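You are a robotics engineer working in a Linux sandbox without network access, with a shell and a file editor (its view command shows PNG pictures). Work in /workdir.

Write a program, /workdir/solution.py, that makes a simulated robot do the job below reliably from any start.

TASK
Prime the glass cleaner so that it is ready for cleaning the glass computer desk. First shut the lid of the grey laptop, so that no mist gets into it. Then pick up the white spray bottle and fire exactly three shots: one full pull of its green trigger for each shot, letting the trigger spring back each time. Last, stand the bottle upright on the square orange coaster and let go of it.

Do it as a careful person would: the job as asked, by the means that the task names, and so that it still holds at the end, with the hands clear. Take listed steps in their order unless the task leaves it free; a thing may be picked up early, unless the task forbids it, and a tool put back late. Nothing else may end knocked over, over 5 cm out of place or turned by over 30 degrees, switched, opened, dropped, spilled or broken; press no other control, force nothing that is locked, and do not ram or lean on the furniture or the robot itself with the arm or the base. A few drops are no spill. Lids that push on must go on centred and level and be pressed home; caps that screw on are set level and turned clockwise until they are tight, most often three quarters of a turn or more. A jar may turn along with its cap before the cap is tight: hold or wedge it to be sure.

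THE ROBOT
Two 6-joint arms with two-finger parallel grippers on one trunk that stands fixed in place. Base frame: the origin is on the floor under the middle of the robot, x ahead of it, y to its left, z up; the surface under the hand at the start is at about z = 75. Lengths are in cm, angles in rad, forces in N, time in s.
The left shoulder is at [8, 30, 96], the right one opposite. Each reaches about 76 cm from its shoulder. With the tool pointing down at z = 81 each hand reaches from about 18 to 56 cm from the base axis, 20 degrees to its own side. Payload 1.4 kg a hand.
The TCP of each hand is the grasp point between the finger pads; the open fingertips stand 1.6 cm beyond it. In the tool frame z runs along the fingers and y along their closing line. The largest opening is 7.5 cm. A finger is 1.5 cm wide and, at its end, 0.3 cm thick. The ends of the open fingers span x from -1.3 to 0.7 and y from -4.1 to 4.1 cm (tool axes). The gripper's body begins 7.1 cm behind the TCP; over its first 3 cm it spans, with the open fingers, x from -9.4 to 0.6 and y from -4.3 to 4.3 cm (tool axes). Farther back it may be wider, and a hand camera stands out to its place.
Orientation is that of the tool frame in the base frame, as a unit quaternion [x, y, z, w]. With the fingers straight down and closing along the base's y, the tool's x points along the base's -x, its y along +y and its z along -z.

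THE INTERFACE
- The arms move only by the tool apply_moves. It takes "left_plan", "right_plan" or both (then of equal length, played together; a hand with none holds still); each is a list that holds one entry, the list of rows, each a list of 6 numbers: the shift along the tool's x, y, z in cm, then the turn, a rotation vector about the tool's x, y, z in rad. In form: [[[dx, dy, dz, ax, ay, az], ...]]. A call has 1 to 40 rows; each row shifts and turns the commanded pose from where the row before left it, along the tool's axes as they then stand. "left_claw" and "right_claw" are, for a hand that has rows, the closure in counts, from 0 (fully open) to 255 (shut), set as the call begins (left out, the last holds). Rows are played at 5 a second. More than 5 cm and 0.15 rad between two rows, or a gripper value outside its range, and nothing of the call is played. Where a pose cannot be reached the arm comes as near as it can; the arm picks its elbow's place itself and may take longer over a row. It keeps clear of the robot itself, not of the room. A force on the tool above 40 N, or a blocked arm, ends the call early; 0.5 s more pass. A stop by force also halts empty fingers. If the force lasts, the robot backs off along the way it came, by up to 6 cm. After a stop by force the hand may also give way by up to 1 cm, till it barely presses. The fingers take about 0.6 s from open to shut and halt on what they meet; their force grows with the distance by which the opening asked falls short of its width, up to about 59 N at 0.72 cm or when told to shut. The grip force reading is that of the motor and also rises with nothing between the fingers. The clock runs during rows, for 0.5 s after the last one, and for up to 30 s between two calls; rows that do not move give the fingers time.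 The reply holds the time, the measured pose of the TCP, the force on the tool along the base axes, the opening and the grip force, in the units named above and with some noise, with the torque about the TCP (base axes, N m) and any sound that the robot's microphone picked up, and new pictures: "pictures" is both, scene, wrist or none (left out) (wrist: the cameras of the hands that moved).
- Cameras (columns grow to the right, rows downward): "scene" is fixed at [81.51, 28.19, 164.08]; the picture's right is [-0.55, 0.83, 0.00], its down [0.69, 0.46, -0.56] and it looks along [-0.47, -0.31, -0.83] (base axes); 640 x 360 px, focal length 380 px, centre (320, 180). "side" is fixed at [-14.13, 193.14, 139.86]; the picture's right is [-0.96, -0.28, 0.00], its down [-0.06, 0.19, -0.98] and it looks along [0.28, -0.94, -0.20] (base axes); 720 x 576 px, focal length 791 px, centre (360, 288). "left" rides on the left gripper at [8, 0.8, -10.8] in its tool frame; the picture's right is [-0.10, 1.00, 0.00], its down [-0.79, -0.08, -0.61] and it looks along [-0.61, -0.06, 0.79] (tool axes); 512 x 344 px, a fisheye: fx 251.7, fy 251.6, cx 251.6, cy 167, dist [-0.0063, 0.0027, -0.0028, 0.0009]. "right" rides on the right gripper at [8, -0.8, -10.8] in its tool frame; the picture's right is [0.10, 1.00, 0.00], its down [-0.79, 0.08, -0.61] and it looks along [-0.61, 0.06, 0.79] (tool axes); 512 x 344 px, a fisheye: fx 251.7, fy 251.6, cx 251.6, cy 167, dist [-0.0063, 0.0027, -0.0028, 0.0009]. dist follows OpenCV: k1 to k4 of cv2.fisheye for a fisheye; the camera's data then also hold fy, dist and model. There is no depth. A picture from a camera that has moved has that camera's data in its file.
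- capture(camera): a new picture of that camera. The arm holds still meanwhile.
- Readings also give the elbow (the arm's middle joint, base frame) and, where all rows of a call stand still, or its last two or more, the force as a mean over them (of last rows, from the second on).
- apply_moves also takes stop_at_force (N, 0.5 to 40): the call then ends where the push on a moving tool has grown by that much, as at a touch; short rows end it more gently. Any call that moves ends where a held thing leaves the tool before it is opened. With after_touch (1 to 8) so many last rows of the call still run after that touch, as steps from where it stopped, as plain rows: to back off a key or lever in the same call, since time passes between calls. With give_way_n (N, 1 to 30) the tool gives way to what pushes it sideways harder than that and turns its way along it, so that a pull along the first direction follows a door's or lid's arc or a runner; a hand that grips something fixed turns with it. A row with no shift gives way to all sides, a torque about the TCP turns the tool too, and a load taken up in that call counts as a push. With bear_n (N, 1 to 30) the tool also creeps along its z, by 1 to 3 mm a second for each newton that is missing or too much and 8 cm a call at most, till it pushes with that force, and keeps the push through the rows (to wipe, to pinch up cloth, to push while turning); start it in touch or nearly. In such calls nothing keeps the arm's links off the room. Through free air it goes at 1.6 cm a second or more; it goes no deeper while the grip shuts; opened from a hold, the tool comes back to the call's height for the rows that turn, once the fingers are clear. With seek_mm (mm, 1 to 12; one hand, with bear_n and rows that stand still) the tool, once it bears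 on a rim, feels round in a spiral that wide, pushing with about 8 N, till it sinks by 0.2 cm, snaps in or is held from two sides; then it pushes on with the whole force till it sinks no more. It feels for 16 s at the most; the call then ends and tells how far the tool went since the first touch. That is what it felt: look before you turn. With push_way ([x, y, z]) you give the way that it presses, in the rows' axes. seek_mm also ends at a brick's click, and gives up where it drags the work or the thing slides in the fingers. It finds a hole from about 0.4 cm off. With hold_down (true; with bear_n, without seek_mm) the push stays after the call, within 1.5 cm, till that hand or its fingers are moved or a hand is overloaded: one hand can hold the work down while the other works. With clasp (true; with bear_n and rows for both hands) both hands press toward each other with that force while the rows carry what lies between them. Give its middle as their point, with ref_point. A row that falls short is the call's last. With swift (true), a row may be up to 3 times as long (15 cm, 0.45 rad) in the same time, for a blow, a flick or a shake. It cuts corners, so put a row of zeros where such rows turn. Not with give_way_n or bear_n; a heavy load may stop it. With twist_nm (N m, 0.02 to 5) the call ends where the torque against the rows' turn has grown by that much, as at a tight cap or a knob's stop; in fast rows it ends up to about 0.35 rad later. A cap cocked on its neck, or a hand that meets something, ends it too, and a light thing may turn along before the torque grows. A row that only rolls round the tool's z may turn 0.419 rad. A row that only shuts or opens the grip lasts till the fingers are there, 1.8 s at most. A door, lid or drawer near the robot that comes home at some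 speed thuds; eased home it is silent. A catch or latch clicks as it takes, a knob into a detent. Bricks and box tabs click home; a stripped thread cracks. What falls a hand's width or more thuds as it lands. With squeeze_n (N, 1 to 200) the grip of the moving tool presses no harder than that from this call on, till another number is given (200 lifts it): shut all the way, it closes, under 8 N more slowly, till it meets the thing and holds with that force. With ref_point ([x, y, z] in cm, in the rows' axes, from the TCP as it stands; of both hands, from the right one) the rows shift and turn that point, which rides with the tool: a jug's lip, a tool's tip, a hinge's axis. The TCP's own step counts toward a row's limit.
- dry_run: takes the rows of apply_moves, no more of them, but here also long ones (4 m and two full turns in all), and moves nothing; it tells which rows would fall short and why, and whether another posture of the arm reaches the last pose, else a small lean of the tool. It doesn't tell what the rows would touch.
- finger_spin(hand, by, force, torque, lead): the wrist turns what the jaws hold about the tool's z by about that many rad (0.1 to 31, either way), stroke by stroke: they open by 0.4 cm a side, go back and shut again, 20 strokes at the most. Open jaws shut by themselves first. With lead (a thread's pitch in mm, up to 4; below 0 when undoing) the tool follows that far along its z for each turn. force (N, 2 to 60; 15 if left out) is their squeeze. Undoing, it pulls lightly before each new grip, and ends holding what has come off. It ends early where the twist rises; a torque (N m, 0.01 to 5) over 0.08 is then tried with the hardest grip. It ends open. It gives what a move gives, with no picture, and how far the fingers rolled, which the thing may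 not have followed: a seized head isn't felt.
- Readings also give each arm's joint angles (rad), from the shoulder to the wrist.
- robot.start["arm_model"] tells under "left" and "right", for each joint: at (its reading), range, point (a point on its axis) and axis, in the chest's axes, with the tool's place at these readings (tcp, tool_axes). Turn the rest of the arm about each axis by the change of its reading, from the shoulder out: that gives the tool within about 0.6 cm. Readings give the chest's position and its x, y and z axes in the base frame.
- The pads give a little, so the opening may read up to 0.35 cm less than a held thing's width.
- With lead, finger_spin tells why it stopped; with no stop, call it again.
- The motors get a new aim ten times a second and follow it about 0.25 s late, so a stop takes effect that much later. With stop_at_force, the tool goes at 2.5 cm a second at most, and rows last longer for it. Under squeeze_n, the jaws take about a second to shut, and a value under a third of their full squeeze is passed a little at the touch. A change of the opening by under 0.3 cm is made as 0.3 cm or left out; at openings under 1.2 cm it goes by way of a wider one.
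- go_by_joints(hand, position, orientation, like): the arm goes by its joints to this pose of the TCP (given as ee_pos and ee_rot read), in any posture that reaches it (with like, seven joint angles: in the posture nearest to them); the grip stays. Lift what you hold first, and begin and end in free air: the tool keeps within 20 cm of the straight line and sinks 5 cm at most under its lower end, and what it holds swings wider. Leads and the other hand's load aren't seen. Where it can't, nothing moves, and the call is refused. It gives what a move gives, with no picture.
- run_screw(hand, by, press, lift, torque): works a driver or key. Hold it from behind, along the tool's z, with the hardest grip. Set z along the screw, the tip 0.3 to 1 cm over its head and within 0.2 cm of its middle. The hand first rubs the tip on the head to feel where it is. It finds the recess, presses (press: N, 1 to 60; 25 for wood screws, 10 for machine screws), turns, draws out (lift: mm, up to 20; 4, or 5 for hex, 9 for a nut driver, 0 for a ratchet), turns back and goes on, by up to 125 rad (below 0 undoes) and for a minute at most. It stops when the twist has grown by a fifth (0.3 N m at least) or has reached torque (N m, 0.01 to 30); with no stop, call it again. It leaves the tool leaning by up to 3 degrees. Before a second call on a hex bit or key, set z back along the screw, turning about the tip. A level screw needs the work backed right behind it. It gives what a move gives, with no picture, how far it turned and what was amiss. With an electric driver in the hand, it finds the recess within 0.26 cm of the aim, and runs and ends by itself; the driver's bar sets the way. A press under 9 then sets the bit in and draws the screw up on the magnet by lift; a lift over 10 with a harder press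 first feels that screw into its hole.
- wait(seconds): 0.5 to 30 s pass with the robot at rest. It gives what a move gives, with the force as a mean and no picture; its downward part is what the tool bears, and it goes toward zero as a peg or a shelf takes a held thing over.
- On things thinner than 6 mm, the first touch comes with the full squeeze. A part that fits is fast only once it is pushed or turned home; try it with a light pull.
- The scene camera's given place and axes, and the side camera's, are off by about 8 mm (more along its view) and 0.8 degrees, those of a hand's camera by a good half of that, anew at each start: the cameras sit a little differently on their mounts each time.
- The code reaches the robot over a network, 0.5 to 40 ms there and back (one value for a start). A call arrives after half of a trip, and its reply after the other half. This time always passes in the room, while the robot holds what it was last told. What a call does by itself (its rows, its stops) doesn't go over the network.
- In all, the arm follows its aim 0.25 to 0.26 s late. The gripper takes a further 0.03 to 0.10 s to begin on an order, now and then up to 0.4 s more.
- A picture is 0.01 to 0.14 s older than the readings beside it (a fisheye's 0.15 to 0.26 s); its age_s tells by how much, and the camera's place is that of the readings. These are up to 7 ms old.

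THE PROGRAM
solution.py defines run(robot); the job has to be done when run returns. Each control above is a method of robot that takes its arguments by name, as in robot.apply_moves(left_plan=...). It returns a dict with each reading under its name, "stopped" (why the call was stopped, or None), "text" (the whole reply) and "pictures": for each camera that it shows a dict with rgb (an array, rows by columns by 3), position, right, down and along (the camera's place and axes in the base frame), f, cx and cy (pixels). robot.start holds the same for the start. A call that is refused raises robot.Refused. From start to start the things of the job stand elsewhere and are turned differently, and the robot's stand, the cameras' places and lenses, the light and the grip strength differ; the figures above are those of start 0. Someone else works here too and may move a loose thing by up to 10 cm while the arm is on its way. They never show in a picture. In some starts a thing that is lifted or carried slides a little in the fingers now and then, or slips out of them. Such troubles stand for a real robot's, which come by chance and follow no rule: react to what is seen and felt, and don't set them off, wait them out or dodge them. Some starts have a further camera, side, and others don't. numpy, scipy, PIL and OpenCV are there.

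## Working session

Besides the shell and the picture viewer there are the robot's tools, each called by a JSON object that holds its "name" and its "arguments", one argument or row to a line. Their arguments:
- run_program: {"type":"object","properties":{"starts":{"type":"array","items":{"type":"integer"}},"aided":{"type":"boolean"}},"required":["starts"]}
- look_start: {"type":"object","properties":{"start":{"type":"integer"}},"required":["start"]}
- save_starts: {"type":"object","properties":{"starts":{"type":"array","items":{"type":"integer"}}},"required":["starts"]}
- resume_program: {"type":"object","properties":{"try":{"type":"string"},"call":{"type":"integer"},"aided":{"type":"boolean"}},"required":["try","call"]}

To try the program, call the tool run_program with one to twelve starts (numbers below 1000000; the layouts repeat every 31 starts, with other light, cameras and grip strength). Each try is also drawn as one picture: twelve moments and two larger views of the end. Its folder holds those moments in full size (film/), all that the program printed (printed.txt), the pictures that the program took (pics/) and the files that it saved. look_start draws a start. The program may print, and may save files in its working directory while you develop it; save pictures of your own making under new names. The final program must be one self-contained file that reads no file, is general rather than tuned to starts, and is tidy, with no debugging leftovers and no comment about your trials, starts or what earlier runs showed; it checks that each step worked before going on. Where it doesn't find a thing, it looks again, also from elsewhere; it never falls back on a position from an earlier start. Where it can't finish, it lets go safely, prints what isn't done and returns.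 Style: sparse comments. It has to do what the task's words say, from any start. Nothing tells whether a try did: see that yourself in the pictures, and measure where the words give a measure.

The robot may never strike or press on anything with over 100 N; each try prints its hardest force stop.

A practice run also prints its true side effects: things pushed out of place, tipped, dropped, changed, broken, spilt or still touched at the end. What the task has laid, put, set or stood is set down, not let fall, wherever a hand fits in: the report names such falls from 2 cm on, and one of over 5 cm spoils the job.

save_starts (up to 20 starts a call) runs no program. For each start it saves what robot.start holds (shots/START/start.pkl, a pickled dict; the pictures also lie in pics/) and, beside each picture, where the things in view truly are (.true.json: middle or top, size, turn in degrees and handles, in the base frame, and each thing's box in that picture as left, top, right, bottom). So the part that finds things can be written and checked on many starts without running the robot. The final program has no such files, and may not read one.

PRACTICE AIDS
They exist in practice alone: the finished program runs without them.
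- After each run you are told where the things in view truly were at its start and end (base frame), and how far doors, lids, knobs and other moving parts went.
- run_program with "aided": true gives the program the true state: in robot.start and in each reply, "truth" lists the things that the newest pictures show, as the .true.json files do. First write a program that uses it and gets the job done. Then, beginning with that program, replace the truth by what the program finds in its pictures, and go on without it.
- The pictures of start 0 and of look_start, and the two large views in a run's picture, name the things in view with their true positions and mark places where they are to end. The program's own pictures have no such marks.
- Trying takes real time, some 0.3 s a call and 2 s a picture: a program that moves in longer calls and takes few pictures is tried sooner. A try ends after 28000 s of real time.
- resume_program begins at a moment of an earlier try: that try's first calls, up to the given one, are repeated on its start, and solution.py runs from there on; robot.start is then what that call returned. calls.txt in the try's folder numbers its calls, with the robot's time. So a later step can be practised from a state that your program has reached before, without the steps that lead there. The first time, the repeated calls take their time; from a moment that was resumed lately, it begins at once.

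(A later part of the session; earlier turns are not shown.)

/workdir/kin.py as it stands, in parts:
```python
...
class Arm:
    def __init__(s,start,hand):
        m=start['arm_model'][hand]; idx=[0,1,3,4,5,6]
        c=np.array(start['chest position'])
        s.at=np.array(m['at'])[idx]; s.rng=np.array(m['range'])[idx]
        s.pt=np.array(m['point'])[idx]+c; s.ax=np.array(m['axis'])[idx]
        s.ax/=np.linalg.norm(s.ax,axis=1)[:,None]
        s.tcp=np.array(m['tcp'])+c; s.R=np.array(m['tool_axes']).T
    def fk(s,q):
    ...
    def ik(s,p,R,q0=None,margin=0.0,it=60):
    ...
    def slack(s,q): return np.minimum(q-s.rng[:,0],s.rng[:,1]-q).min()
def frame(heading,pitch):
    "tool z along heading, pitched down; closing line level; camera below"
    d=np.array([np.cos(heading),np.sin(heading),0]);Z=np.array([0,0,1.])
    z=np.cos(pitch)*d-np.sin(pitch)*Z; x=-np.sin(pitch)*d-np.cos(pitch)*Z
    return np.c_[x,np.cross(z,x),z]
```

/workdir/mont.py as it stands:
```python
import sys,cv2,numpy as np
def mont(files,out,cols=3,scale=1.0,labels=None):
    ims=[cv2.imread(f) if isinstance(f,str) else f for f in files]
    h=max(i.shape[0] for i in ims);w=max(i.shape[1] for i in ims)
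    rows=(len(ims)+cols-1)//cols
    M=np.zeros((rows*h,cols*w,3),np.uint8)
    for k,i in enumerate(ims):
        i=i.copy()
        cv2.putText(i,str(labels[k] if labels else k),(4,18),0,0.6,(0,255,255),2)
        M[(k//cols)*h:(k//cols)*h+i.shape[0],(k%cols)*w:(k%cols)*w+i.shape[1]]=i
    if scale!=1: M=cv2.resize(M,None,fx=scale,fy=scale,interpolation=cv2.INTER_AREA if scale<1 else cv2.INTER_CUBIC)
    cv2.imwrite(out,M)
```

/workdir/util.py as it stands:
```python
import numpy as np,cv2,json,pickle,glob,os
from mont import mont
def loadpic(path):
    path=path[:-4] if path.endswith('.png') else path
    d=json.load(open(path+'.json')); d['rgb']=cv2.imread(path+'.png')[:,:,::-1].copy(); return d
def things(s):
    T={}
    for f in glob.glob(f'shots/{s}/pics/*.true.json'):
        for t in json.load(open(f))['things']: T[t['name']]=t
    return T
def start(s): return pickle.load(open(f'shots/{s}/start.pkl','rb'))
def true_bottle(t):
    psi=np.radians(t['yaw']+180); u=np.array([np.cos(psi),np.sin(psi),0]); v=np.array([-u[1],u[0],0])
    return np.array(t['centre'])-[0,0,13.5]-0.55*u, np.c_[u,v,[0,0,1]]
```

```bash
cd /workdir; cat > t7.py <<'E'
from util import *
ims=[];lab=[]
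for s in (2,16,27):
    L=pickle.load(open(f'runs/006_start{s}/log.pkl','rb'))
    for h in('left','right'):
        it=[e for e in L['log'] if e['h']==h and e['pic'] is not None]
        for e in it[:2]:
            ims.append(np.ascontiguousarray(e['pic']['rgb'][::-1,::-1,::-1]));lab.append(f'{s}{h}')
mont(ims,'v/a.png',4,0.85,lab)
for s in (5,14,0):
    st=start(s);print(st['right_ee_pos'],st['right_ee_rot'],st['left_ee_pos'])
print(sorted(set((tuple(np.round(start(s)['right_ee_pos'])),tuple(np.round(start(s)['left_ee_pos']))) for s in range(31))))
E
python t7.py; cat runs/003_start3/printed.txt | head -40
```

```text
[30.73, -29.97, 88.46] [-0.001, 1.0, 0.003, 0.004] [39.4, 30.32, 89.08]
[30.33, -30.09, 88.41] [0.0, 1.0, 0.001, -0.005] [39.65, 29.75, 88.57]
[39.75, -30.29, 88.46] [0.0, 1.0, -0.003, 0.001] [39.69, 30.34, 88.56]
[((np.float64(30.0), np.float64(-30.0), np.float64(88.0)), (np.float64(40.0), np.float64(30.0), np.float64(89.0))), ((np.float64(31.0), np.float64(-30.0), np.float64(88.0)), (np.float64(39.0), np.float64(30.0), np.float64(89.0))), ((np.float64(39.0), np.float64(-30.0), np.float64(88.0)), (np.float64(40.0), np.float64(30.0), np.float64(89.0))), ((np.float64(39.0), np.float64(-30.0), np.float64(89.0)), (np.float64(40.0), np.float64(30.0), np.float64(89.0))), ((np.float64(40.0), np.float64(-30.0), np.float64(88.0)), (np.float64(39.0), np.float64(30.0), np.float64(89.0))), ((np.float64(40.0), np.float64(-30.0), np.float64(88.0)), (np.float64(40.0), np.float64(30.0), np.float64(88.0))), ((np.float64(40.0), np.float64(-30.0), np.float64(88.0)), (np.float64(40.0), np.float64(30.0), np.float64(89.0))), ((np.float64(40.0), np.float64(-30.0), np.float64(89.0)), (np.float64(39.0), np.float64(30.0), np.float64(89.0))), ((np.float64(40.0), np.float64(-30.0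), np.float64(89.0)), (np.float64(40.0), np.float64(30.0), np.float64(89.0)))]
<class 'list'>
left t 1.9 cmd [ 40.  30. 104.] err [-0.06  0.06 -0.11] [ 0.2  0.7 -0.2] F [5.6, -1.2, 4.8] gap 0.0 39.4 None
left t 3.0 cmd [ 45.3  22.7 108. ] err [-0.09  0.25 -0.16] [0.2 0.6 0.1] F [3.2, 2.2, 2.2] gap 0.0 38.6 None
left t 4.9 cmd [ 65.3  22.7 104. ] err [-0.19  0.16  0.72] [-0.2 -0.3  0.3] F [-0.5, -0.8, 0.1] gap 0.0 38.7 None
left t 6.5 cmd [65.47 22.7  97.73] err [ 0.29 -0.25  2.14] [-0.3 -2.9 -0.2] F [-7.8, 0.7, 1.2] gap 0.0 39.2 None
55 58.7 []
left t 7.7 cmd [62.57 22.7  95.76] err [ 1.   -0.07  1.19] [-0.4 -3.  -0. ] F [6.7, -0.3, 2.0] gap 0.0 39.0 None
45 49.1 []
left t 8.8 cmd [60.06 22.7  93.31] err [0.85 0.03 0.56] [-0.1 -2.   0.2] F [7.4, -1.1, 0.6] gap 0.0 39.3 None
35 39.7 []
left t 9.9 cmd [58.02 22.7  90.46] err [1.34 0.06 1.29] [-0.2 -3.6  0.2] F [3.5, -0.4, 1.5] gap 0.0 38.9 None
25 31.5 []
left t 11.2 cmd [56.5  22.7  87.31] err [1.26 0.11 1.78] [-0.2 -3.7  0.3] F [-3.5, 1.6, 2.2] gap 0.0 38.8 None
15 21.7 []
left t 12.1 cmd [55.77 22.7  84.96] err [0.8  0.11 1.16] [ 0.  -2.2  0.3] F [-1.9, -1.1, 1.7] gap 0.0 39.3 None
8 11.6 []
left t 12.9 cmd [55.49 22.7  83.59] err [0.92 0.01 1.25] [ 0.1 -2.4  0. ] F [-7.4, 1.5, 0.9] gap 0.0 39.1 None
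4 7.5 []
left t 13.7 cmd [55.3 22.7 82.2] err [0.88 0.19 1.03] [ 0.2 -2.3  0.2] F [-2.2, 0.4, 3.3] gap 0.0 39.4 None
0 2.6 []
left t 14.4 cmd [55.22 22.7  81.15] err [0.94 0.14 1.25] [ 0.4 -2.5  0.2] F [-0.1, -1.2, 1.1] gap 0.0 38.9 None
-3 -0.0 []
clock: 14.4
left_ee_pos: [56.16, 22.84, 82.4]
left_ee_rot: [-0.001, 0.964, 0.004, 0.267]
left_ft_force: [-0.1, -1.2, 1.1]
left_moment: [0.04, -0.07, 0.03]
left_finger_gap: 0.0
left_grip_force: 38.9
left_joint angles: [0.159, 0.716, 0.0, 1.532, 0.36, 1.66, 0.136]
left_elbow: [25.1, 26.89, 115.9]
right_ee_pos: [39.43, -30.31, 88.46]
right_ee_rot: [0.001, 1.0, -0.003, -0.005]
right_ft_force: [-0.9, 0.4, -0.7]
right_moment: [-0.01, 0.01, 0.02]
right_finger_gap: 7.5
right_grip_force: 0.0
right_joint angles: [-0.005, 0.468, 0.0, 1.63, 1.054, 1.576, -0.005]
right_elbow: [19.91, -30.11, 119.61]
left joints allow a turn about the tool's z of: [2.269, -1.92]
```

View /workdir/v/a.png

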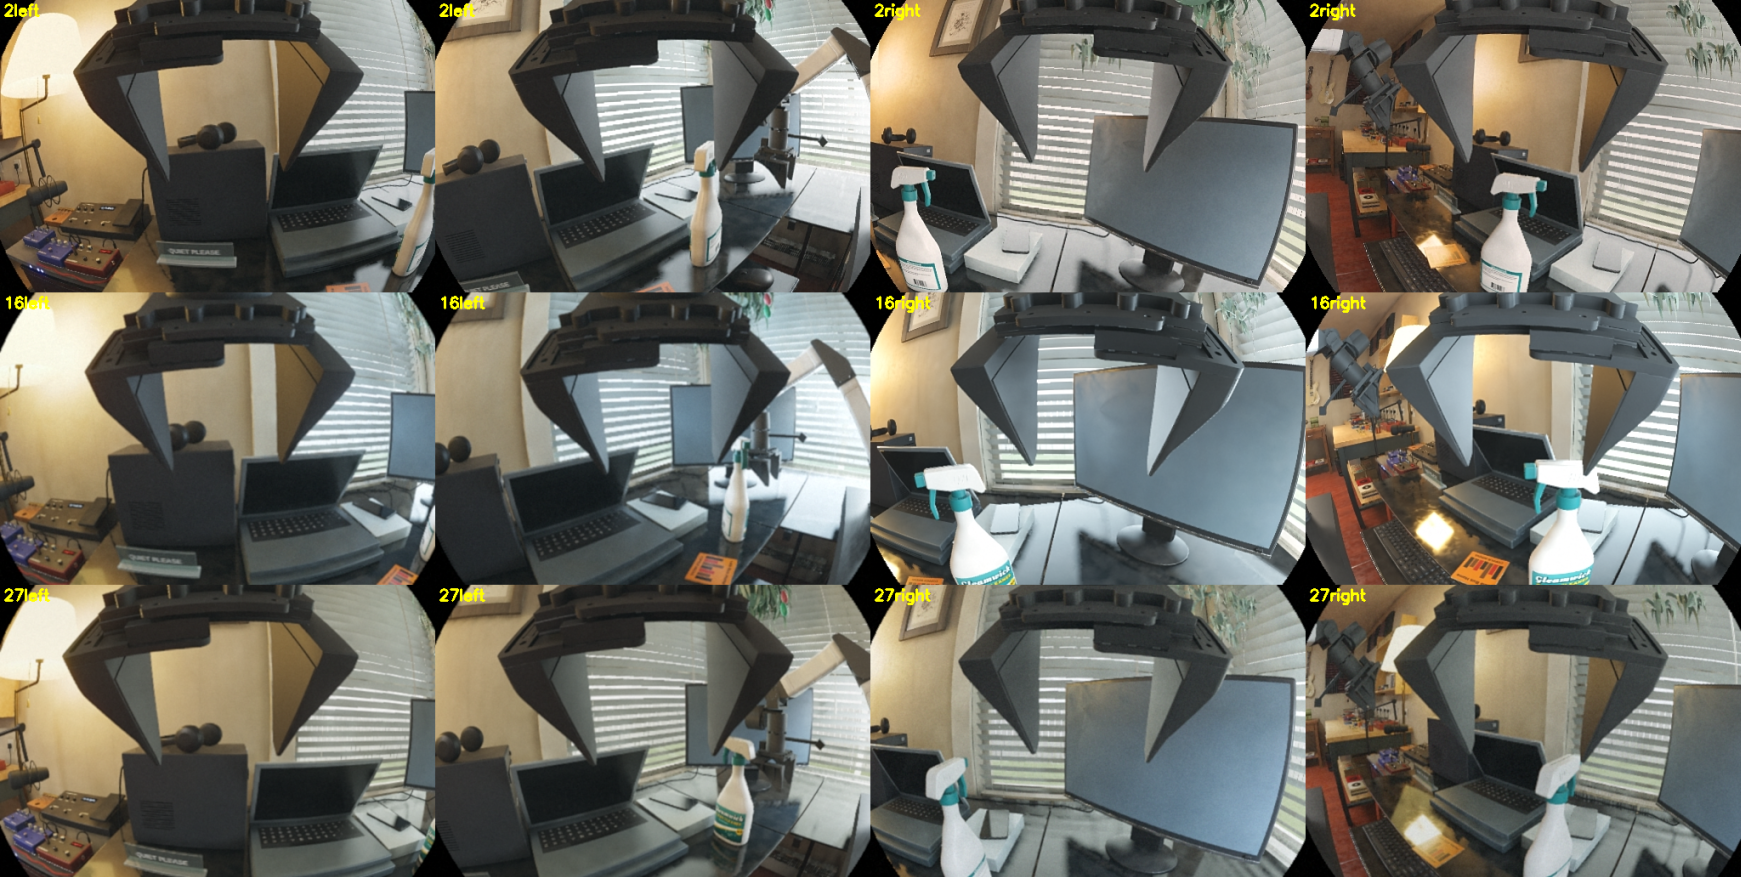

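```bash
cd /workdir; cat > t8.py <<'E'
from util import *
from kin import *
D=np.radians;Z=np.array([0,0,1.])
st=start(0);A={h:Arm(st,h) for h in('left','right')}
def sl(h,p,R):
    q,e=A[h].ik(p,R)
    return A[h].slack(q) if e<0.1 else -1
def dirv(a):return np.array([np.cos(a),np.sin(a),0])
for pit in(40,30):
 for sq_p in (0,):
  print('holder right pitch',pit,'squeezer pitch',sq_p)
  for x in(35,41,47):
    for y in(-10,0,10,18):
        row=[]
        for hd in range(0,100,10):
            o=np.array([x,y,78.]);u=dirv(D(hd));R=frame(D(hd),D(pit))
            a=min(sl('right',o+25*Z,R),sl('right',o+22*Z,R),sl('right',o+22*Z-9*R[:,2],R))
            R2=frame(D(hd-90),D(sq_p));p=o+1.5*u+19.4*Z
            b=min(sl('left',p,R2),sl('left',p-10*R2[:,2],R2))
            row.append('%4.2f/%4.2f'%(max(a,0),max(b,0)))
        print(x,'%3d'%y,' '.join(row))
E
python t8.py
```

```text
holder right pitch 40 squeezer pitch 0
35 -10 0.57/0.38 0.71/0.37 0.79/0.34 0.83/0.27 0.83/0.24 0.79/0.28 0.70/0.34 0.56/0.37 0.37/0.23 0.14/0.03
35   0 0.45/0.08 0.66/0.28 0.80/0.21 0.89/0.08 0.94/0.00 0.94/0.00 0.90/0.04 0.82/0.14 0.69/0.27 0.50/0.05
35  10 0.21/0.00 0.51/0.00 0.72/0.06 0.86/0.06 0.95/0.00 0.99/0.00 0.98/0.00 0.94/0.00 0.84/0.00 0.69/0.09
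35  18 0.00/0.00 0.00/0.00 0.54/0.00 0.74/0.00 0.87/0.02 0.94/0.00 0.95/0.00 0.93/0.00 0.85/0.00 0.70/0.00
41 -10 0.74/0.32 0.85/0.44 0.91/0.39 0.93/0.36 0.91/0.35 0.84/0.35 0.73/0.36 0.56/0.39 0.34/0.40 0.07/0.18
41   0 0.60/0.06 0.77/0.25 0.89/0.36 0.96/0.28 0.98/0.17 0.96/0.13 0.90/0.14 0.79/0.22 0.62/0.34 0.38/0.25
41  10 0.31/0.00 0.59/0.00 0.78/0.11 0.90/0.26 0.96/0.11 0.98/0.00 0.95/0.00 0.88/0.00 0.74/0.03 0.54/0.15
41  18 0.00/0.00 0.00/0.00 0.00/0.00 0.63/0.01 0.77/0.19 0.82/0.04 0.82/0.00 0.75/0.00 0.58/0.00 0.00/0.00
47 -10 0.83/0.27 0.93/0.48 0.97/0.46 0.98/0.42 0.94/0.39 0.86/0.38 0.72/0.39 0.52/0.42 0.25/0.48 0.00/0.32
47   0 0.67/0.04 0.83/0.23 0.93/0.42 0.98/0.37 0.99/0.35 0.95/0.31 0.86/0.30 0.72/0.34 0.50/0.36 0.19/0.40
47  10 0.00/0.00 0.62/0.00 0.79/0.15 0.88/0.36 0.92/0.33 0.92/0.20 0.87/0.12 0.77/0.11 0.59/0.16 0.00/0.27
47  18 0.00/0.00 0.00/0.00 0.00/0.00 0.00/0.10 0.00/0.31 0.00/0.23 0.00/0.10 0.00/0.03 0.00/0.02 0.00/0.07
holder right pitch 30 squeezer pitch 0
35 -10 0.63/0.38 0.74/0.37 0.69/0.34 0.67/0.27 0.67/0.24 0.70/0.28 0.75/0.34 0.61/0.37 0.45/0.23 0.14/0.03
35   0 0.56/0.08 0.68/0.28 0.86/0.21 0.86/0.08 0.81/0.00 0.81/0.00 0.85/0.04 0.90/0.14 0.71/0.27 0.58/0.05
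35  10 0.42/0.00 0.63/0.00 0.77/0.06 0.96/0.06 1.06/0.00 1.02/0.00 1.02/0.00 1.08/0.00 0.92/0.00 0.74/0.09
35  18 0.00/0.00 0.58/0.00 0.73/0.00 0.91/0.00 1.11/0.02 1.28/0.00 1.26/0.00 1.28/0.00 1.06/0.00 0.86/0.00
41 -10 0.77/0.32 0.86/0.44 0.80/0.39 0.78/0.36 0.80/0.35 0.86/0.35 0.76/0.36 0.61/0.39 0.46/0.40 0.09/0.18
41   0 0.65/0.06 0.81/0.25 1.01/0.36 0.94/0.28 0.92/0.17 0.94/0.13 1.00/0.14 0.83/0.22 0.67/0.34 0.55/0.25
41  10 0.59/0.00 0.72/0.00 0.89/0.11 1.10/0.26 1.17/0.11 1.15/0.00 1.18/0.00 1.04/0.00 0.85/0.03 0.69/0.15
41  18 0.00/0.00 0.67/0.00 0.83/0.00 1.02/0.01 1.19/0.19 1.23/0.04 1.22/0.00 1.17/0.00 0.97/0.00 0.79/0.00
47 -10 0.90/0.27 0.96/0.48 0.91/0.46 0.91/0.42 0.95/0.39 0.94/0.38 0.75/0.39 0.60/0.42 0.41/0.48 0.00/0.32
47   0 0.75/0.04 0.93/0.23 1.13/0.42 1.07/0.37 1.07/0.35 1.11/0.31 0.98/0.30 0.79/0.34 0.64/0.36 0.43/0.40
47  10 0.66/0.00 0.81/0.00 1.00/0.15 1.21/0.36 1.29/0.33 1.28/0.20 1.18/0.12 0.97/0.11 0.79/0.16 0.64/0.27
47  18 0.00/0.00 0.00/0.00 0.61/0.00 0.81/0.10 0.91/0.31 0.93/0.23 0.90/0.10 0.80/0.03 0.58/0.02 0.00/0.07
```

```bash
mkdir -p /workdir/src; cd /workdir/src
cat > a_base.py <<'E'
"""Shut the laptop, fire three shots from the spray bottle, and stand it on the coaster.

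One hand holds the bottle by its head while the other pinches the trigger against the neck.
Lengths are in cm and angles in rad, in the base frame unless said otherwise.
"""
import copy
import itertools

import cv2
import numpy as np
from scipy.ndimage import map_coordinates
from scipy.optimize import minimize
from scipy.spatial import ConvexHull
from scipy.spatial.transform import Rotation

DESK = 75.0
UP = np.array([0.0, 0.0, 1.0])
DEG = np.pi / 180
norm = np.linalg.norm


class Trouble(Exception):
    """A step did not work out."""


# ---------------------------------------------------------------- geometry

def unit(v):
    return v / (norm(v, axis=-1, keepdims=True) + 1e-12)


def rot(v):
    angle = norm(v)
    x, y, z = unit(np.asarray(v, float))
    k = np.array([[0, -z, y], [z, 0, -x], [-y, x, 0]])
    return np.eye(3) + np.sin(angle) * k + (1 - np.cos(angle)) * k @ k


def rotvec(matrix):
    return Rotation.from_matrix(matrix).as_rotvec()


def wrap(angle):
    return (angle + np.pi) % (2 * np.pi) - np.pi


def bearing(v):
    return np.arctan2(v[1], v[0])


class Pose:
    """A place and three axes. `a @ b` is pose b given in the frame of a."""

    def __init__(self, p, axes):
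        self.p, self.axes = np.array(p, float), np.array(axes, float)

    def __matmul__(self, other):
        return Pose(self.out(other.p), self.axes @ other.axes)

    def inverse(self):
        return Pose(-self.p @ self.axes, self.axes.T)

    def out(self, points):
        return self.p + np.asarray(points, float) @ self.axes.T

    def into(self, points):
        return (np.asarray(points, float) - self.p) @ self.axes

    def moved(self, shift):
        return Pose(self.p + shift, self.axes)

    def turned(self, turn, about):
        r = rot(turn)
        return Pose(about + r @ (self.p - about), r @ self.axes)

    def back(self, distance):
        return self.moved(-distance * self.axes[:, 2])

    def span(self, other, lever=30.0):
        return max(norm(self.p - other.p), lever * norm(rotvec(self.axes.T @ other.axes)))

    @property
    def yaw(self):
        return bearing(self.axes[:, 0])

    @property
    def tilt(self):
        return np.arccos(min(1.0, self.axes[2, 2]))


def standing(x, y, yaw, z=DESK):
    return Pose([x, y, z], rot(yaw * UP))


def aimed(p, heading, pitch):
    """The tool at p, pointing along heading and pitched down, with its camera below."""
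    return Pose(p, rot(heading * UP) @ rot([0, np.pi / 2 + pitch, 0]))


class Arm:
    JOINTS = [0, 1, 3, 4, 5, 6]

    def __init__(self, start, side):
        model = start["arm_model"][side]
        chest = Pose(start["chest position"], np.array(start["chest axes"]).T)
        self.zero = np.array(model["at"])[self.JOINTS]
        self.low, self.high = np.array(model["range"])[self.JOINTS].T
        self.points = chest.out(model["point"])[self.JOINTS]
        self.axes = unit(np.array(model["axis"])[self.JOINTS] @ chest.axes.T)
        self.tool = chest @ Pose(model["tcp"], np.array(model["tool_axes"]).T)

    def chain(self, q):
        link, points, axes = Pose(np.zeros(3), np.eye(3)), [], []
        for point, axis, turn in zip(self.points, self.axes, q - self.zero):
            points.append(link.out(point))
            axes.append(link.axes @ axis)
            link = link.turned(axes[-1] * turn, points[-1])
        return link @ self.tool, np.array(points), np.array(axes)

    def pose(self, q):
        return self.chain(q)[0]

    def solve(self, goal, q=None, margin=0.05):
        """Joint angles that reach the pose, or None."""
        q = self.zero if q is None else q
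        for _ in range(40):
            tool, points, axes = self.chain(q)
            error = np.r_[goal.p - tool.p, 20 * rotvec(goal.axes @ tool.axes.T)]
            if np.abs(error).max() < 0.01:
                return q
            jac = np.c_[np.cross(axes, tool.p - points), 20 * axes].T
            step = np.linalg.solve(jac.T @ jac + 0.5 * np.eye(6), jac.T @ error)
            step *= min(1.0, 0.4 / np.abs(step).max())
            q, before = np.clip(q + step, self.low + margin, self.high - margin), q
            if np.abs(q - before).max() < 1e-4:
                break
        return None

    def slack(self, *goals):
        """The least room that any joint has at these poses; negative if one is out of reach."""
        room, q = np.inf, None
        for goal in goals:
            q = self.solve(goal, q)
            if q is None:
                return -1.0
            room = min(room, (q - self.low).min(), (self.high - q).min())
        return room

    def line(self, q, goal):
        """The joint path of a straight move, or None."""
        first = self.pose(q)
        turn = rotvec(goal.axes @ first.axes.T)
        path = []
        for f in np.linspace(0, 1, int(first.span(goal) / 2) + 2)[1:]:
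            q = self.solve(Pose(first.p + f * (goal.p - first.p), rot(f * turn) @ first.axes), q, 0.03)
            if q is None:
                return None
            path.append(q)
        return path


# ---------------------------------------------------------------- pictures

def sample(image, px):
    px = px.astype(np.float32)
    return cv2.remap(image, px[..., 0], px[..., 1], cv2.INTER_LINEAR, borderMode=cv2.BORDER_REPLICATE)


def blur(image, sigma):
    return cv2.GaussianBlur(image, (0, 0), sigma)


def ridge_index(normal):
    return np.round(np.arctan2(normal[..., 1], normal[..., 0]) / np.pi * 6).astype(int) % 6


class View:
    """One picture with its lens, its colour map and its edge maps in six directions."""

    def __init__(self, picture):
        self.colour = blur(np.asarray(picture["rgb"], np.float32)[..., :3], 0.6)
        self.size = np.array(self.colour.shape[1::-1])
        u, _, vt = np.linalg.svd(np.array([picture["right"], picture["down"], picture["along"]]).T)
        self.eye = Pose(picture["position"], u @ vt)
        self.f = np.array([picture["f"], picture.get("fy", picture["f"])], float)
        self.centre = np.array([picture["cx"], picture["cy"]], float) - 0.5
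        self.dist = picture["dist"] if picture.get("model") == "fisheye" else None

        r, g, b = np.moveaxis(self.colour, -1, 0)
        cyan = np.minimum(g, (g + b) / 2) - np.maximum(0, b - g)
        self.green = np.clip((cyan - r) / (cyan + r + 25) / 0.35, 0, 1)
        log = np.log(self.colour + 25)
        gx, gy = cv2.Sobel(log, -1, 1, 0) / 8, cv2.Sobel(log, -1, 0, 1) / 8
        self.ridges = np.array([np.minimum(1, norm(gx * np.cos(a) + gy * np.sin(a), axis=2) / 0.25)
                                for a in np.arange(6) * np.pi / 6], np.float32)
        self.cache = {}

    def seen_from(self, eye):
        view = copy.copy(self)
        view.eye = eye
        return view

    def bend(self, t):
        return t * np.polyval([*self.dist[::-1], 1], t * t)

    def project(self, points):
        q = self.eye.into(points)
        if self.dist is None:
            return q[..., :2] / np.maximum(q[..., 2:], 1e-3) * self.f + self.centre
        r = norm(q[..., :2], axis=-1, keepdims=True) + 1e-9
        return q[..., :2] / r * self.bend(np.minimum(np.arctan2(r, q[..., 2:]), 1.7)) * self.f + self.centre

    def rays(self, px):
        m = (np.asarray(px, float) - self.centre) / self.f
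        t = r = norm(m, axis=-1, keepdims=True) + 1e-9
        if self.dist is None:
            t = np.arctan(r)
        else:
            for _ in range(4):
                t = t + r - self.bend(t)
        return np.concatenate([m / r * np.sin(t), np.cos(t)], -1) @ self.eye.axes.T

    def shows(self, px, margin=3):
        return ((px >= margin) & (px <= self.size - 1 - margin)).all(-1)

    def across(self, points, normals):
        """Pixels of edge points, the edge's normal there, and pixels per cm along it."""
        px = self.project(points)
        step = (self.project(points + 0.05 * normals) - px) / 0.05
        return px, unit(step), norm(step, axis=-1)


E
cd ..; cat > t9.py <<'E'
from util import *
exec(open('src/a_base.py').read())
import kin
print(np.abs(aimed([0,0,0],0.5,0.7).axes-kin.frame(0.5,0.7)).max())
st=start(0);A=Arm(st,'right');import time;t=time.time()
for i in range(100): q=A.solve(aimed([42,-10,100],0.5,0.7))
print((time.time()-t)/100,q,A.pose(q).p);t=time.time()
for i in range(100): q=A.solve(aimed([42,-10,100],2.5,0.7))
print((time.time()-t)/100,q)
p=st['pictures']['left'];print({k:v for k,v in p.items() if k!='rgb'})
print({k:v for k,v in st['pictures']['scene'].items() if k!='rgb'})
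V=View(p);x=np.array([[10,20.],[300,200]]);print(V.project(V.eye.p+5*V.rays(x)))
print(st.keys())
E
python t9.py
```

```text
1.4481749133210542e-12
0.0011509013175964354 [ 0.50936906 -0.05103534  2.00165177  0.32022074  1.57793593  0.00604174] [41.99969544 -9.99997229 99.99998217]
0.009115500450134277 None
{'position': array([31.64, 31.05, 99.33]), 'right': array([0.0978, 0.9952, 0.0047]), 'down': array([ 0.7873, -0.0804,  0.6114]), 'along': array([ 0.6088, -0.056 , -0.7913]), 'f': 251.7, 'cx': 251.6, 'cy': 167.0, 'fy': 251.6, 'dist': array([-0.0063,  0.0027, -0.0028,  0.0009]), 'model': 'fisheye', 'age_s': 0.202}
{'position': array([ 81.51,  28.19, 164.08]), 'right': array([-0.5536,  0.8328,  0.    ]), 'down': array([ 0.6892,  0.4582, -0.5614]), 'along': array([-0.4675, -0.3108, -0.8276]), 'f': 380.3, 'cx': 320.0, 'cy': 180.0, 'age_s': 0.12}
[[ 10.00000024  20.00000015]
 [300.00000001 200.        ]]
dict_keys(['stopped', 'text', 'clock', 'left_ee_pos', 'left_ee_rot', 'left_ft_force', 'left_moment', 'left_finger_gap', 'left_grip_force', 'left_joint angles', 'left_elbow', 'right_ee_pos', 'right_ee_rot', 'right_ft_force', 'right_moment', 'right_finger_gap', 'right_grip_force', 'right_joint angles', 'right_elbow', 'chest position', 'chest axes', 'pictures', 'arm_model'])
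```

```bash
cd /workdir/src
cat > b_bottle.py <<'E'
# ---------------------------------------------------------------- the bottle

def ring(a, b, z, power=2.0, n=20):
    t = np.arange(n) * 2 * np.pi / n
    c, s = np.cos(t), np.sin(t)
    return np.c_[a * np.sign(c) * abs(c) ** (2 / power), b * np.sign(s) * abs(s) ** (2 / power), np.full(n, z)]


def slab(half_width, *profile):
    return np.array([[x, y, z] for x, z in profile for y in (-half_width, half_width)])


class Bottle:
    """The bottle's shape (x along the nozzle, z up from its foot), and its fit to pictures."""

    WHITE, GREEN, LABEL = 1, 2, 3
    COLLAR = np.array([0.0, 0.0, 22.0])

    def __init__(self):
        body = [ring(4.82, 2.49, 0, 2.86), ring(5.25, 2.9, 0.8, 2.86), ring(5.25, 2.9, 10.3, 2.86),
                ring(4.77, 2.48, 11.6, 2.86), ring(3.72, 2.14, 13.7, 2.44), ring(2.24, 2.03, 16.5),
                ring(1.41, 1.41, 18.2), ring(1.39, 1.39, 20.84)]
        white = [np.vstack(body[:5])] + [np.vstack(body[i:i + 2]) for i in (4, 5, 6)] + [
            slab(1.15, (-1.51, 23.65), (1.37, 23.89), (4.39, 24.84), (4.39, 26.96), (-2.18, 26.64), (-3.08, 26.1)),
            slab(1.15, (-3.99, 23.04), (-3.36, 22.49), (-1.51, 23.65), (-2.58, 26.1), (-3.08, 26.1))]
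        green = [np.vstack([ring(1.65, 1.65, z) for z in (20.84, 22.61)]),
                 np.vstack([ring(1.03, 1.03, z, n=12) for z in (22.61, 24.2)]),
                 slab(0.71, (4.3, 25.16), (5.85, 25.16), (5.85, 26.69), (4.3, 26.69)),
                 slab(0.61, (3.16, 24.8), (3.95, 22.09), (4.7, 22.09), (3.91, 24.8)),
                 slab(0.61, (3.95, 22.09), (4.7, 22.09), (4.38, 20.11), (3.82, 20.11))]
        self.kinds = np.array([self.WHITE] * len(white) + [self.GREEN] * len(green))
        self.faces, edges = [], []
        for corners in white + green:
            hull = ConvexHull(corners)
            self.faces.append(np.unique(hull.equations.round(6), axis=0))
            normals = hull.equations[:, :3]
            for i, j in np.ndindex(hull.neighbors.shape):
                k, triangle = hull.neighbors[i, j], corners[hull.simplices[i]]
                if k > i and normals[i] @ normals[k] < 0.99999:
                    edges.append([triangle[j - 1], triangle[j - 2], normals[i], normals[k]])
        self.edges = np.array(edges)
        x = np.linspace(-4.89, 4.89, 13)
        y = 2.9 * (1 - abs(x / 5.25) ** 2.86) ** (1 / 2.86)
        label = np.vstack([np.c_[x, y, 0 * x + 1.27], np.c_[x, y, 0 * x + 9.94][::-1]])
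        self.seams = np.vstack([np.stack([loop, np.roll(loop, 1, 0)], 1) for loop in (body[-1], label)])

    def cast(self, eye, rays):
        """What each ray meets, and how far away."""
        depth, kind = np.full(len(rays), 1e6), np.zeros(len(rays), int)
        for faces, part in zip(self.faces, self.kinds):
            slope = rays @ faces[:, :3].T
            t = -(faces[:, :3] @ eye + faces[:, 3]) / np.where(abs(slope) < 1e-9, 1e-9, slope)
            enter, leave = np.where(slope < 0, t, -np.inf).max(1), np.where(slope >= 0, t, np.inf).min(1)
            hit = (enter > 0) & (enter < leave) & (enter < depth)
            depth[hit], kind[hit] = enter[hit], part
        x, y, z = (eye + rays * depth[:, None]).T
        kind[(kind > 0) & (y > 0) & (abs(x) < 4.89) & (z > 1.27) & (z < 9.94)] = self.LABEL
        return kind, depth

    def outline(self, view, pose, step):
        """Visible borders: points, outward normals, the colour inside, and weights."""
        eye = pose.into(view.eye.p)
        facing = ((self.edges[:, :1] - eye) * self.edges[:, 2:]).sum(2)
        lines = np.vstack([self.edges[facing.prod(1) < 0, :2], self.seams])
        along = lines[:, 1] - lines[:, 0]
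        spacing = step * np.where(lines[:, :, 2].min(1) < 18, 2, 1)
        count = np.maximum(1, np.round(norm(along, axis=1) / spacing)).astype(int)
        i = np.repeat(np.arange(len(lines)), count)
        points = lines[i, 0] + along[i] * np.concatenate([(np.arange(n) + 0.5) / n for n in count])[:, None]
        normals = np.cross(unit(points - eye), along[i])
        weight = np.minimum(1, norm(normals, axis=1) / count[i] / step)
        normals = unit(normals)
        (a, depth_a), (b, depth_b) = (self.cast(eye, unit(points + d * normals - eye)) for d in (0.06, -0.06))
        keep = (a != b) & (np.minimum(depth_a, depth_b) > norm(points - eye, axis=1) - 1.2)
        normals[a > b] *= -1
        return pose.out(points[keep]), normals[keep] @ pose.axes.T, np.maximum(a, b)[keep], weight[keep]

    def edges_near(self, view, px, normal, kind, reach):
        """How far the best fitting edge lies from each outline pixel, and how well it fits."""
        s = np.arange(-reach - 2, reach + 2.01, 0.5)
        strip = px[:, None] + normal[:, None] * s[:, None]
        colour, green = sample(view.colour, strip), sample(view.green, strip)
        a, b, s = colour[:, 5:-3], colour[:, 3:-5], s[4:-4]
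        edge = norm(a - b, axis=2) / (25 + 0.075 * (a + b).sum(2))
        inner, outer = green[:, :-8], green[:, 8:]
        of_green = np.clip(0.3 + (inner - outer) / 0.6, 0, 1) * np.minimum(1, edge / 0.3) * np.minimum(1, 0.6 + 0.4 * edge)
        fit = np.where((kind != self.WHITE)[:, None], of_green, np.minimum(1, edge / 0.7) * (1 - inner))
        fit[:, 1:-1] *= (edge[:, 1:-1] >= edge[:, :-2]) & (edge[:, 1:-1] > edge[:, 2:])
        fit[:, [0, -1]] = 0
        i, k = np.arange(len(px)), (fit * np.exp(-0.75 * (s / reach) ** 2)).argmax(1).clip(1, len(s) - 2)
        before, peak, after = edge[i, k - 1], edge[i, k], edge[i, k + 1]
        offset = s[k] + 0.5 * np.clip(0.5 * (before - after) / np.minimum(before - 2 * peak + after, -1e-6), -1, 1)
        return offset, fit[i, k] * view.shows(px)

    def scale(self, view, pose):
        return view.f[0] / norm(pose.out(self.COLLAR) - view.eye.p)

    def slide(self, view, pose, span):
        """Shift the bottle across the line of sight to where it matches best."""
        points, normals, kind, weight = self.outline(view, pose, 0.6)
        px, normal, _ = view.across(points, normals)
        scale = self.scale(view, pose)
        k = max(1, int(scale / 5))
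        if k not in view.cache:
            small = [cv2.resize(m, None, fx=1 / k, fy=1 / k, interpolation=cv2.INTER_AREA)
                     for m in (view.green, *view.ridges)]
            small[1:] = [cv2.dilate(m, np.ones((3, 3))) for m in small[1:]]
            view.cache[k] = [np.pad(blur(m, 0.9), 300) for m in small]
        green, *ridges = view.cache[k]
        n, inset = int(span * scale / k) + 1, max(1.5 * k, 0.35 * scale)

        def patch(image, at):
            corner = np.round((at + 0.5) / k - 0.5).astype(int) + 300 - n
            i, j = np.clip(corner, 0, np.array(image.shape[::-1]) - 2 * n - 1)
            return image[j:j + 2 * n + 1, i:i + 2 * n + 1]

        score = np.zeros((2 * n + 1, 2 * n + 1), np.float32)
        for part in (self.GREEN, self.WHITE):
            mine = kind == part
            for at, out, w in zip(px[mine], normal[mine], weight[mine] / max(weight[mine].sum(), 25)):
                if part == self.GREEN:
                    score += w * (patch(green, at - inset * out) - 0.7 * patch(green, at + 1.5 * inset * out))
                else:
                    score += w * (0.5 * patch(ridges[ridge_index(out)], at) - patch(green, at - 2 * inset * out))
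        j, i = np.unravel_index(score.argmax(), score.shape)
        collar = pose.out(self.COLLAR)
        ray = view.rays(view.project(collar) + k * np.array([i - n, j - n]))
        return score[j, i], pose.moved(view.eye.p + ray * view.f[0] / scale - collar)

    def refine(self, view, guess, sigma):
        """Fit all six degrees of freedom; sigma is the doubt in the collar's place and the turn."""
        pose, prior = guess, np.diag(1 / np.array(sigma) ** 2)
        for reach in np.maximum(2, min(12, self.scale(view, pose)) * np.array([1, 0.75, 0.5, 0.33, 0.25, 0, 0])):
            points, normals, kind, weight = self.outline(view, pose, max(0.25, 2 / self.scale(view, pose)))
            px, normal, scale = view.across(points, normals)
            offset, fit = self.edges_near(view, px, normal, kind, round(reach))
            collar = pose.out(self.COLLAR)
            jac = np.c_[normals, np.cross(points - collar, normals)] * scale[:, None]
            drift = np.r_[collar - guess.out(self.COLLAR), rotvec(pose.axes @ guess.axes.T)]
            trust, x = fit * weight * np.where(kind == self.GREEN, 0.5, 0.2), np.zeros(6)
            for _ in range(6):
                w = trust / (1 + ((offset - jac @ x) / (0.25 * reach + 0.2)) ** 2) ** 2
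                x = np.linalg.solve(jac.T @ (jac * w[:, None]) + prior, jac.T @ (w * offset) - prior @ drift)
            pose = pose.turned(x[3:], collar).moved(x[:3])
        hits = weight * fit / (1 + ((offset - jac @ x) / 1.2) ** 2)
        share = [hits[m].sum() / max(5, (weight * view.shows(px))[m].sum()) for m in (kind == self.GREEN, kind == self.WHITE)]
        return np.sqrt(share[0] * share[1]), pose

    def track(self, view, guess, span, turns=(0,), ranges=(1,)):
        """The best fit near a guess: (quality from 0 to 1, pose)."""
        collar = guess.out(self.COLLAR)
        seeds = [guess.turned(turn * DEG * UP, collar).moved((collar - view.eye.p) * (far - 1))
                 for turn in turns for far in ranges]
        best = sorted((self.slide(view, seed, span) for seed in seeds), key=lambda hit: -hit[0])
        sigma = [3, 3, 3, 4 * DEG, 4 * DEG, 12 * DEG]
        return max((self.refine(view, pose, sigma) for _, pose in best[:4]), key=lambda hit: hit[0])


E
cat > d_hand.py <<'E'
# ---------------------------------------------------------------- the hands

class Hand:
    """One arm, steered in joint space so that friction and sag can be made up for."""

    FRICTION = np.array([0.15, 0.33, 0.38, 0.38, 0.28, 0.2]) * DEG
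    STIFFNESS = np.array([80, 80, 80, 15, 15, 15]) * 100.0
    FINGER = [[(0.79, 3.95, 1.6), (0.79, 4.47, -1.37), 14], [(0.79, 4.47, -1.37), (0.79, 5.99, -5.09), 16],
              [(0.79, 5.99, -5.09), (0.79, 6.1, -6.2), 4], [(0.79, 3.66, 1.4), (0.79, 4.09, -6.15), 14],
              [(-0.34, 3.79, 1.65), (-1.66, 3.81, 0.4), 6], [(-1.66, 3.81, 0.4), (-3.16, 3.91, -1.3), 6],
              [(-3.16, 3.91, -1.3), (-4.46, 3.97, -3.0), 6]]

    def __init__(self, robot, side):
        self.robot, self.side = robot, side
        self.sign = 1 if side == "left" else -1
        self.arm = Arm(robot.start, side)
        self.read(robot.start)
        self.meant = self.aim = self.q
        self.trim, self.way, self.load = np.zeros(6), np.zeros(6), 0.0
        self.mount, self.finger_views = np.zeros(6), []
        if side in robot.start["pictures"]:
            self.calibrate(View(robot.start["pictures"][side]))

    def read(self, reply):
        self.q = np.array(reply[self.side + "_joint angles"])[Arm.JOINTS]
        self.gap, self.grip = reply[self.side + "_finger_gap"], reply[self.side + "_grip_force"]
        self.pose, self.text = self.arm.pose(self.q), reply["text"]

    def sag(self, q):
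        """How far the joints yield to each newton that hangs from the hand."""
        tool, points, axes = self.arm.chain(q)
        return np.cross(axes, tool.p - points)[:, 2] / self.STIFFNESS

    def play(self, rows, **options):
        if "claw" in options:
            options[self.side + "_claw"] = options.pop("claw")
        reply = self.robot.apply_moves(**{self.side + "_plan": [rows]}, **options)
        self.read(reply)
        if reply["stopped"] or "out of reach" in self.text:
            self.meant = self.aim = self.q
            self.trim, self.way = -self.load * self.sag(self.q), np.zeros(6)
            raise Trouble(f"the {self.side} arm was stopped: {reply['stopped'] or 'out of reach'}")

    def follow(self, path, speed=15.0, load=None, free=True, **options):
        """Run along a joint path. Free moves teach the arm's offset; moves into touch do not."""
        path, load = np.array([self.meant, *path]), self.load if load is None else load
        poses = [self.arm.pose(q) for q in path]
        lengths = np.cumsum([0] + [a.span(b) + 1e-6 for a, b in zip(poses, poses[1:])])
        count = int(2.5 * np.pi * (lengths[-1] + 0.4 * abs(load - self.load)) / speed) + 1
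        rows, q, tool = [], self.meant, self.arm.pose(self.aim)
        for f in (1 - np.cos(np.pi * np.arange(1, count + 1) / count)) / 2:
            q, before = np.array([np.interp(f * lengths[-1], lengths, column) for column in path.T]), q
            self.way = np.where(abs(q - before) > 0.05 * DEG, np.sign(q - before), self.way)
            aim = q + self.trim + self.FRICTION * self.way + (self.load + f * (load - self.load)) * self.sag(q)
            aim = np.clip(aim, self.arm.low + 0.005, self.arm.high - 0.005)
            ahead = self.arm.pose(aim)
            rows.append([float(x) for x in (*tool.into(ahead.p), *rotvec(tool.axes.T @ ahead.axes))])
            tool = ahead
        rows.append([0.0] * 6)
        self.meant, self.aim, self.load = q, aim, load
        for i in range(0, len(rows), 40):
            self.play(rows[i:i + 40], **options)
        if free:
            self.accept()

    def accept(self):
        self.trim, self.meant = self.trim + self.meant - self.q, self.q

    def move(self, *goals, within=None, **options):
        """Straight lines through the poses; `within` asks for the last to be met that closely."""
        path = []
        for goal in goals:
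            part = self.arm.line(path[-1] if path else self.meant, goal)
            if part is None:
                raise Trouble(f"the {self.side} arm cannot reach {goal.p.round()}")
            path += part
        self.follow(path, **options)
        for _ in range(4):
            if within is None or self.pose.span(goals[-1], 12) < within:
                break
            self.follow(path[-1:], speed=5)

    def swing(self, goal, **options):
        """A long move through free air, straight where the joints allow it."""
        end = self.arm.solve(goal)
        if end is None:
            raise Trouble(f"the {self.side} arm cannot reach {goal.p.round()}")
        self.follow(self.arm.line(self.meant, goal) or np.linspace(self.meant, end, 16)[1:], **options)

    def fingers(self, closure, seconds=1.0, **options):
        self.play([[0.0] * 6] * round(5 * seconds), claw=closure, **options)

    def wait(self, seconds=0.5):
        self.read(self.robot.wait(seconds=seconds))

    def calibrate(self, view):
        """Find how the camera truly sits on the hand, from the edges of the open fingers."""
        self.finger_views.append(view.ridges)
        ridges = np.mean(self.finger_views, axis=0)
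        view = view.seen_from(self.pose.inverse() @ view.eye)
        points, along = np.array([[side * (a + (i + 0.5) / n * np.subtract(b, a)), side * np.subtract(b, a)]
                                  for side in np.array([[1, 1, 1], [1, -1, 1]])
                                  for a, b, n in self.FINGER for i in range(n)]).transpose(1, 0, 2)
        way = ridge_index(view.across(points, along)[1][:, ::-1] * [-1, 1])
        coarse, fine = (np.array([blur(m, sigma) for m in ridges]) for sigma in (1.5, 0.6))
        shifts = np.array(list(itertools.product(np.arange(-1.32, 1.33, 0.12), repeat=3)))
        px = np.clip(np.round(view.project(points - shifts[:, None])), 0, view.size - 1).astype(int)
        score = coarse[way, px[..., 1], px[..., 0]].mean(1) - 0.01 * (shifts ** 2).sum(1)
        x = np.r_[shifts[score.argmax()], 0, 0, 0]

        def cost(x):
            px = view.seen_from(view.eye.turned(x[3:], view.eye.p).moved(x[:3])).project(points)
            match = map_coordinates(fine, [way, px[:, 1], px[:, 0]], order=1).mean()
            return 0.01 * x[:3] @ x[:3] + 80 * x[3:] @ x[3:] - match

        simplex = x + np.vstack([np.zeros(6), np.diag([0.06] * 3 + [0.004] * 3)])
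        self.mount = minimize(cost, x, method="Nelder-Mead", options={"initial_simplex": simplex, "xatol": 1e-3}).x

    def look(self, calibrate=False):
        view = View(self.robot.capture(camera=self.side)["pictures"][self.side])
        if calibrate and self.gap > 7.2:
            self.calibrate(view)
        shift, turn = self.mount.reshape(2, 3) @ self.pose.axes.T
        return view.seen_from(view.eye.turned(turn, view.eye.p).moved(shift))


E
cd ..
cat > dev.py <<'E'


# ---- dev harness
import pickle
_run = run
LOG = []
class Tap:
    def __init__(s, robot):
        s.r = robot; s.start = robot.start; s.Refused = robot.Refused; s.last = robot.start; s.n = 0
    def __getattr__(s, k):
        f = getattr(s.r, k)
        def g(**kw):
            r = f(**kw); s.n += 1
            if 'clock' in r: s.last = r
            if 'truth' in r: s.truth = r['truth']
            extra = [l for l in r['text'].split('\n') if l.startswith(('heard',))]
            if extra or r.get('stopped'): print('   #', s.n, extra, r.get('stopped'))
            LOG.append(dict(n=s.n, call=k, kw={a: b for a, b in kw.items() if 'plan' not in a}, tag=TAG[0], reply={a: b for a, b in r.items() if a != 'text' or k != 'capture'}))
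            return r
        return g
TAG = ['']
NOTES = []
def note(*a):
    NOTES.append((len(LOG), a))
def run(robot):
    global TAP
    TAP = Tap(robot)
    try:
        _run(TAP)
    except Exception:
        import traceback; traceback.print_exc()
    pickle.dump(dict(log=LOG, notes=NOTES, start=robot.start), open('log.pkl', 'wb'))
E
cat > e4.py <<'E'
def truth(r,name):
    for t in r['truth']:
        if t['name']==name: return t
def show(tag,q,pose,ref):
    print(tag,'q %.2f'%q,'d collar',(pose.out(Bottle.COLLAR)-ref.out(Bottle.COLLAR)).round(2),'turn',(rotvec(pose.axes@ref.axes.T)/DEG).round(1))
    note(tag,q,pose.p,pose.axes)
def run(robot):
    np.set_printoptions(suppress=True)
    t=truth(robot.start,'spray bottle'); psi=(t['yaw']+180)*DEG
    B=Bottle(); b=standing(*t['centre'][:2],psi)@Pose([-.3,0,0],np.eye(3))
    L,R=Hand(robot,'left'),Hand(robot,'right')
    for H in (L,R):
        H.move(H.pose.moved([0,5*H.sign,0]))
        H.swing(aimed([30,40*H.sign,110],10*DEG*H.sign,45*DEG)); H.look(True)
        H.swing(aimed([32,24*H.sign,110],-35*DEG*H.sign,48*DEG)); v=H.look(True)
        q,p=B.track(v,b,5); show(H.side,q,p,b); print(H.mount.round(3))
        H.swing(aimed([30,40*H.sign,110],10*DEG*H.sign,45*DEG))
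    pitch=40*DEG
    def grasp(b):
        return aimed(b.out([-.3,0,25.0]),b.yaw,pitch)
    R.swing(grasp(b).back(12))
    for d in (6,2,0,None):
        q,p=B.track(R.look(),b,4,(0,-15,15)); show('grasp %s'%d,q,p,b); b=p
        if d is not None: R.move(grasp(b).back(d),within=0.2,speed=8)
    print('in tool',R.pose.into(b.out([-.3,0,25.])).round(2))
    R.fingers(255,1.4); print('gap',R.gap,R.grip)
    q,p=B.track(R.look(),b,2); show('shut',q,p,b); b=p
    held=R.pose.inverse()@b; g=R.pose
    R.move(g.moved(0.5*UP),load=8,free=False,speed=4); print('load ramp',(R.pose.p-g.p).round(2))
    R.move(g.moved(3*UP),free=False,speed=4); print('lift',(R.pose.p-g.p).round(2),((R.meant-R.q)/DEG).round(2),(R.sag(R.q)*8/DEG).round(2))
    R.accept(); R.move(g.moved(3*UP),within=0.2,speed=4); print('lift',(R.pose.p-g.p).round(2))
    b=R.pose@held
    q,p=B.track(R.look(),b,2); show('lifted',q,p,b)
    print({k:v for k,v in truth(dict(truth=robot.truth),'spray bottle').items() if k in('centre','tilt','yaw','foot_top_z')})
    R.move(aimed([41,-10,R.pose.p[2]],25*DEG,pitch),speed=8,within=0.3)
    b=R.pose@held
    def pinch(b):
        return b@aimed([1.7,0.5,19.4],-90*DEG,0)
    L.swing(pinch(b).back(14).moved(2*UP))
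    for d in (8,4,4,0,None):
        q,p=B.track(L.look(),b,4); show('pinch %s'%d,q,p,b); b=p
        if d is not None: L.move(pinch(b).back(d),within=0.15,speed=6)
    print({k:v for k,v in truth(dict(truth=robot.truth),'spray bottle').items() if k in('centre','tilt','yaw','foot_top_z')})
    print('in bottle',b.into(L.pose.p).round(2))
    def trig():
        t=truth(dict(truth=robot.truth),'spray bottle trigger'); return t and t['now']
    for c in (40,60,80,100,120,140,255,0,255,0):
        L.fingers(c,1.2); tx=L.text; L.look(); print(c,'gap',L.gap,L.grip,'trigger',trig(),b.into(L.pose.p).round(2))
    L.move(pinch(b).back(12),speed=6)
    L.swing(aimed([30,24,106],-40*DEG,50*DEG)); L.look()
    R.move(R.pose.moved(-3.3*UP),free=False,speed=3); print(R.pose.p.round(2))
    R.move(R.arm.pose(R.meant),load=0,free=False,speed=3); print(R.pose.p.round(2))
    R.fingers(0); print(R.pose.p.round(2)); R.move(R.pose.back(12),speed=8); L.look()
E
cat src/a_base.py src/b_bottle.py src/d_hand.py e4.py dev.py > solution.py; python -c "import solution"
```

```text
(no output)
```

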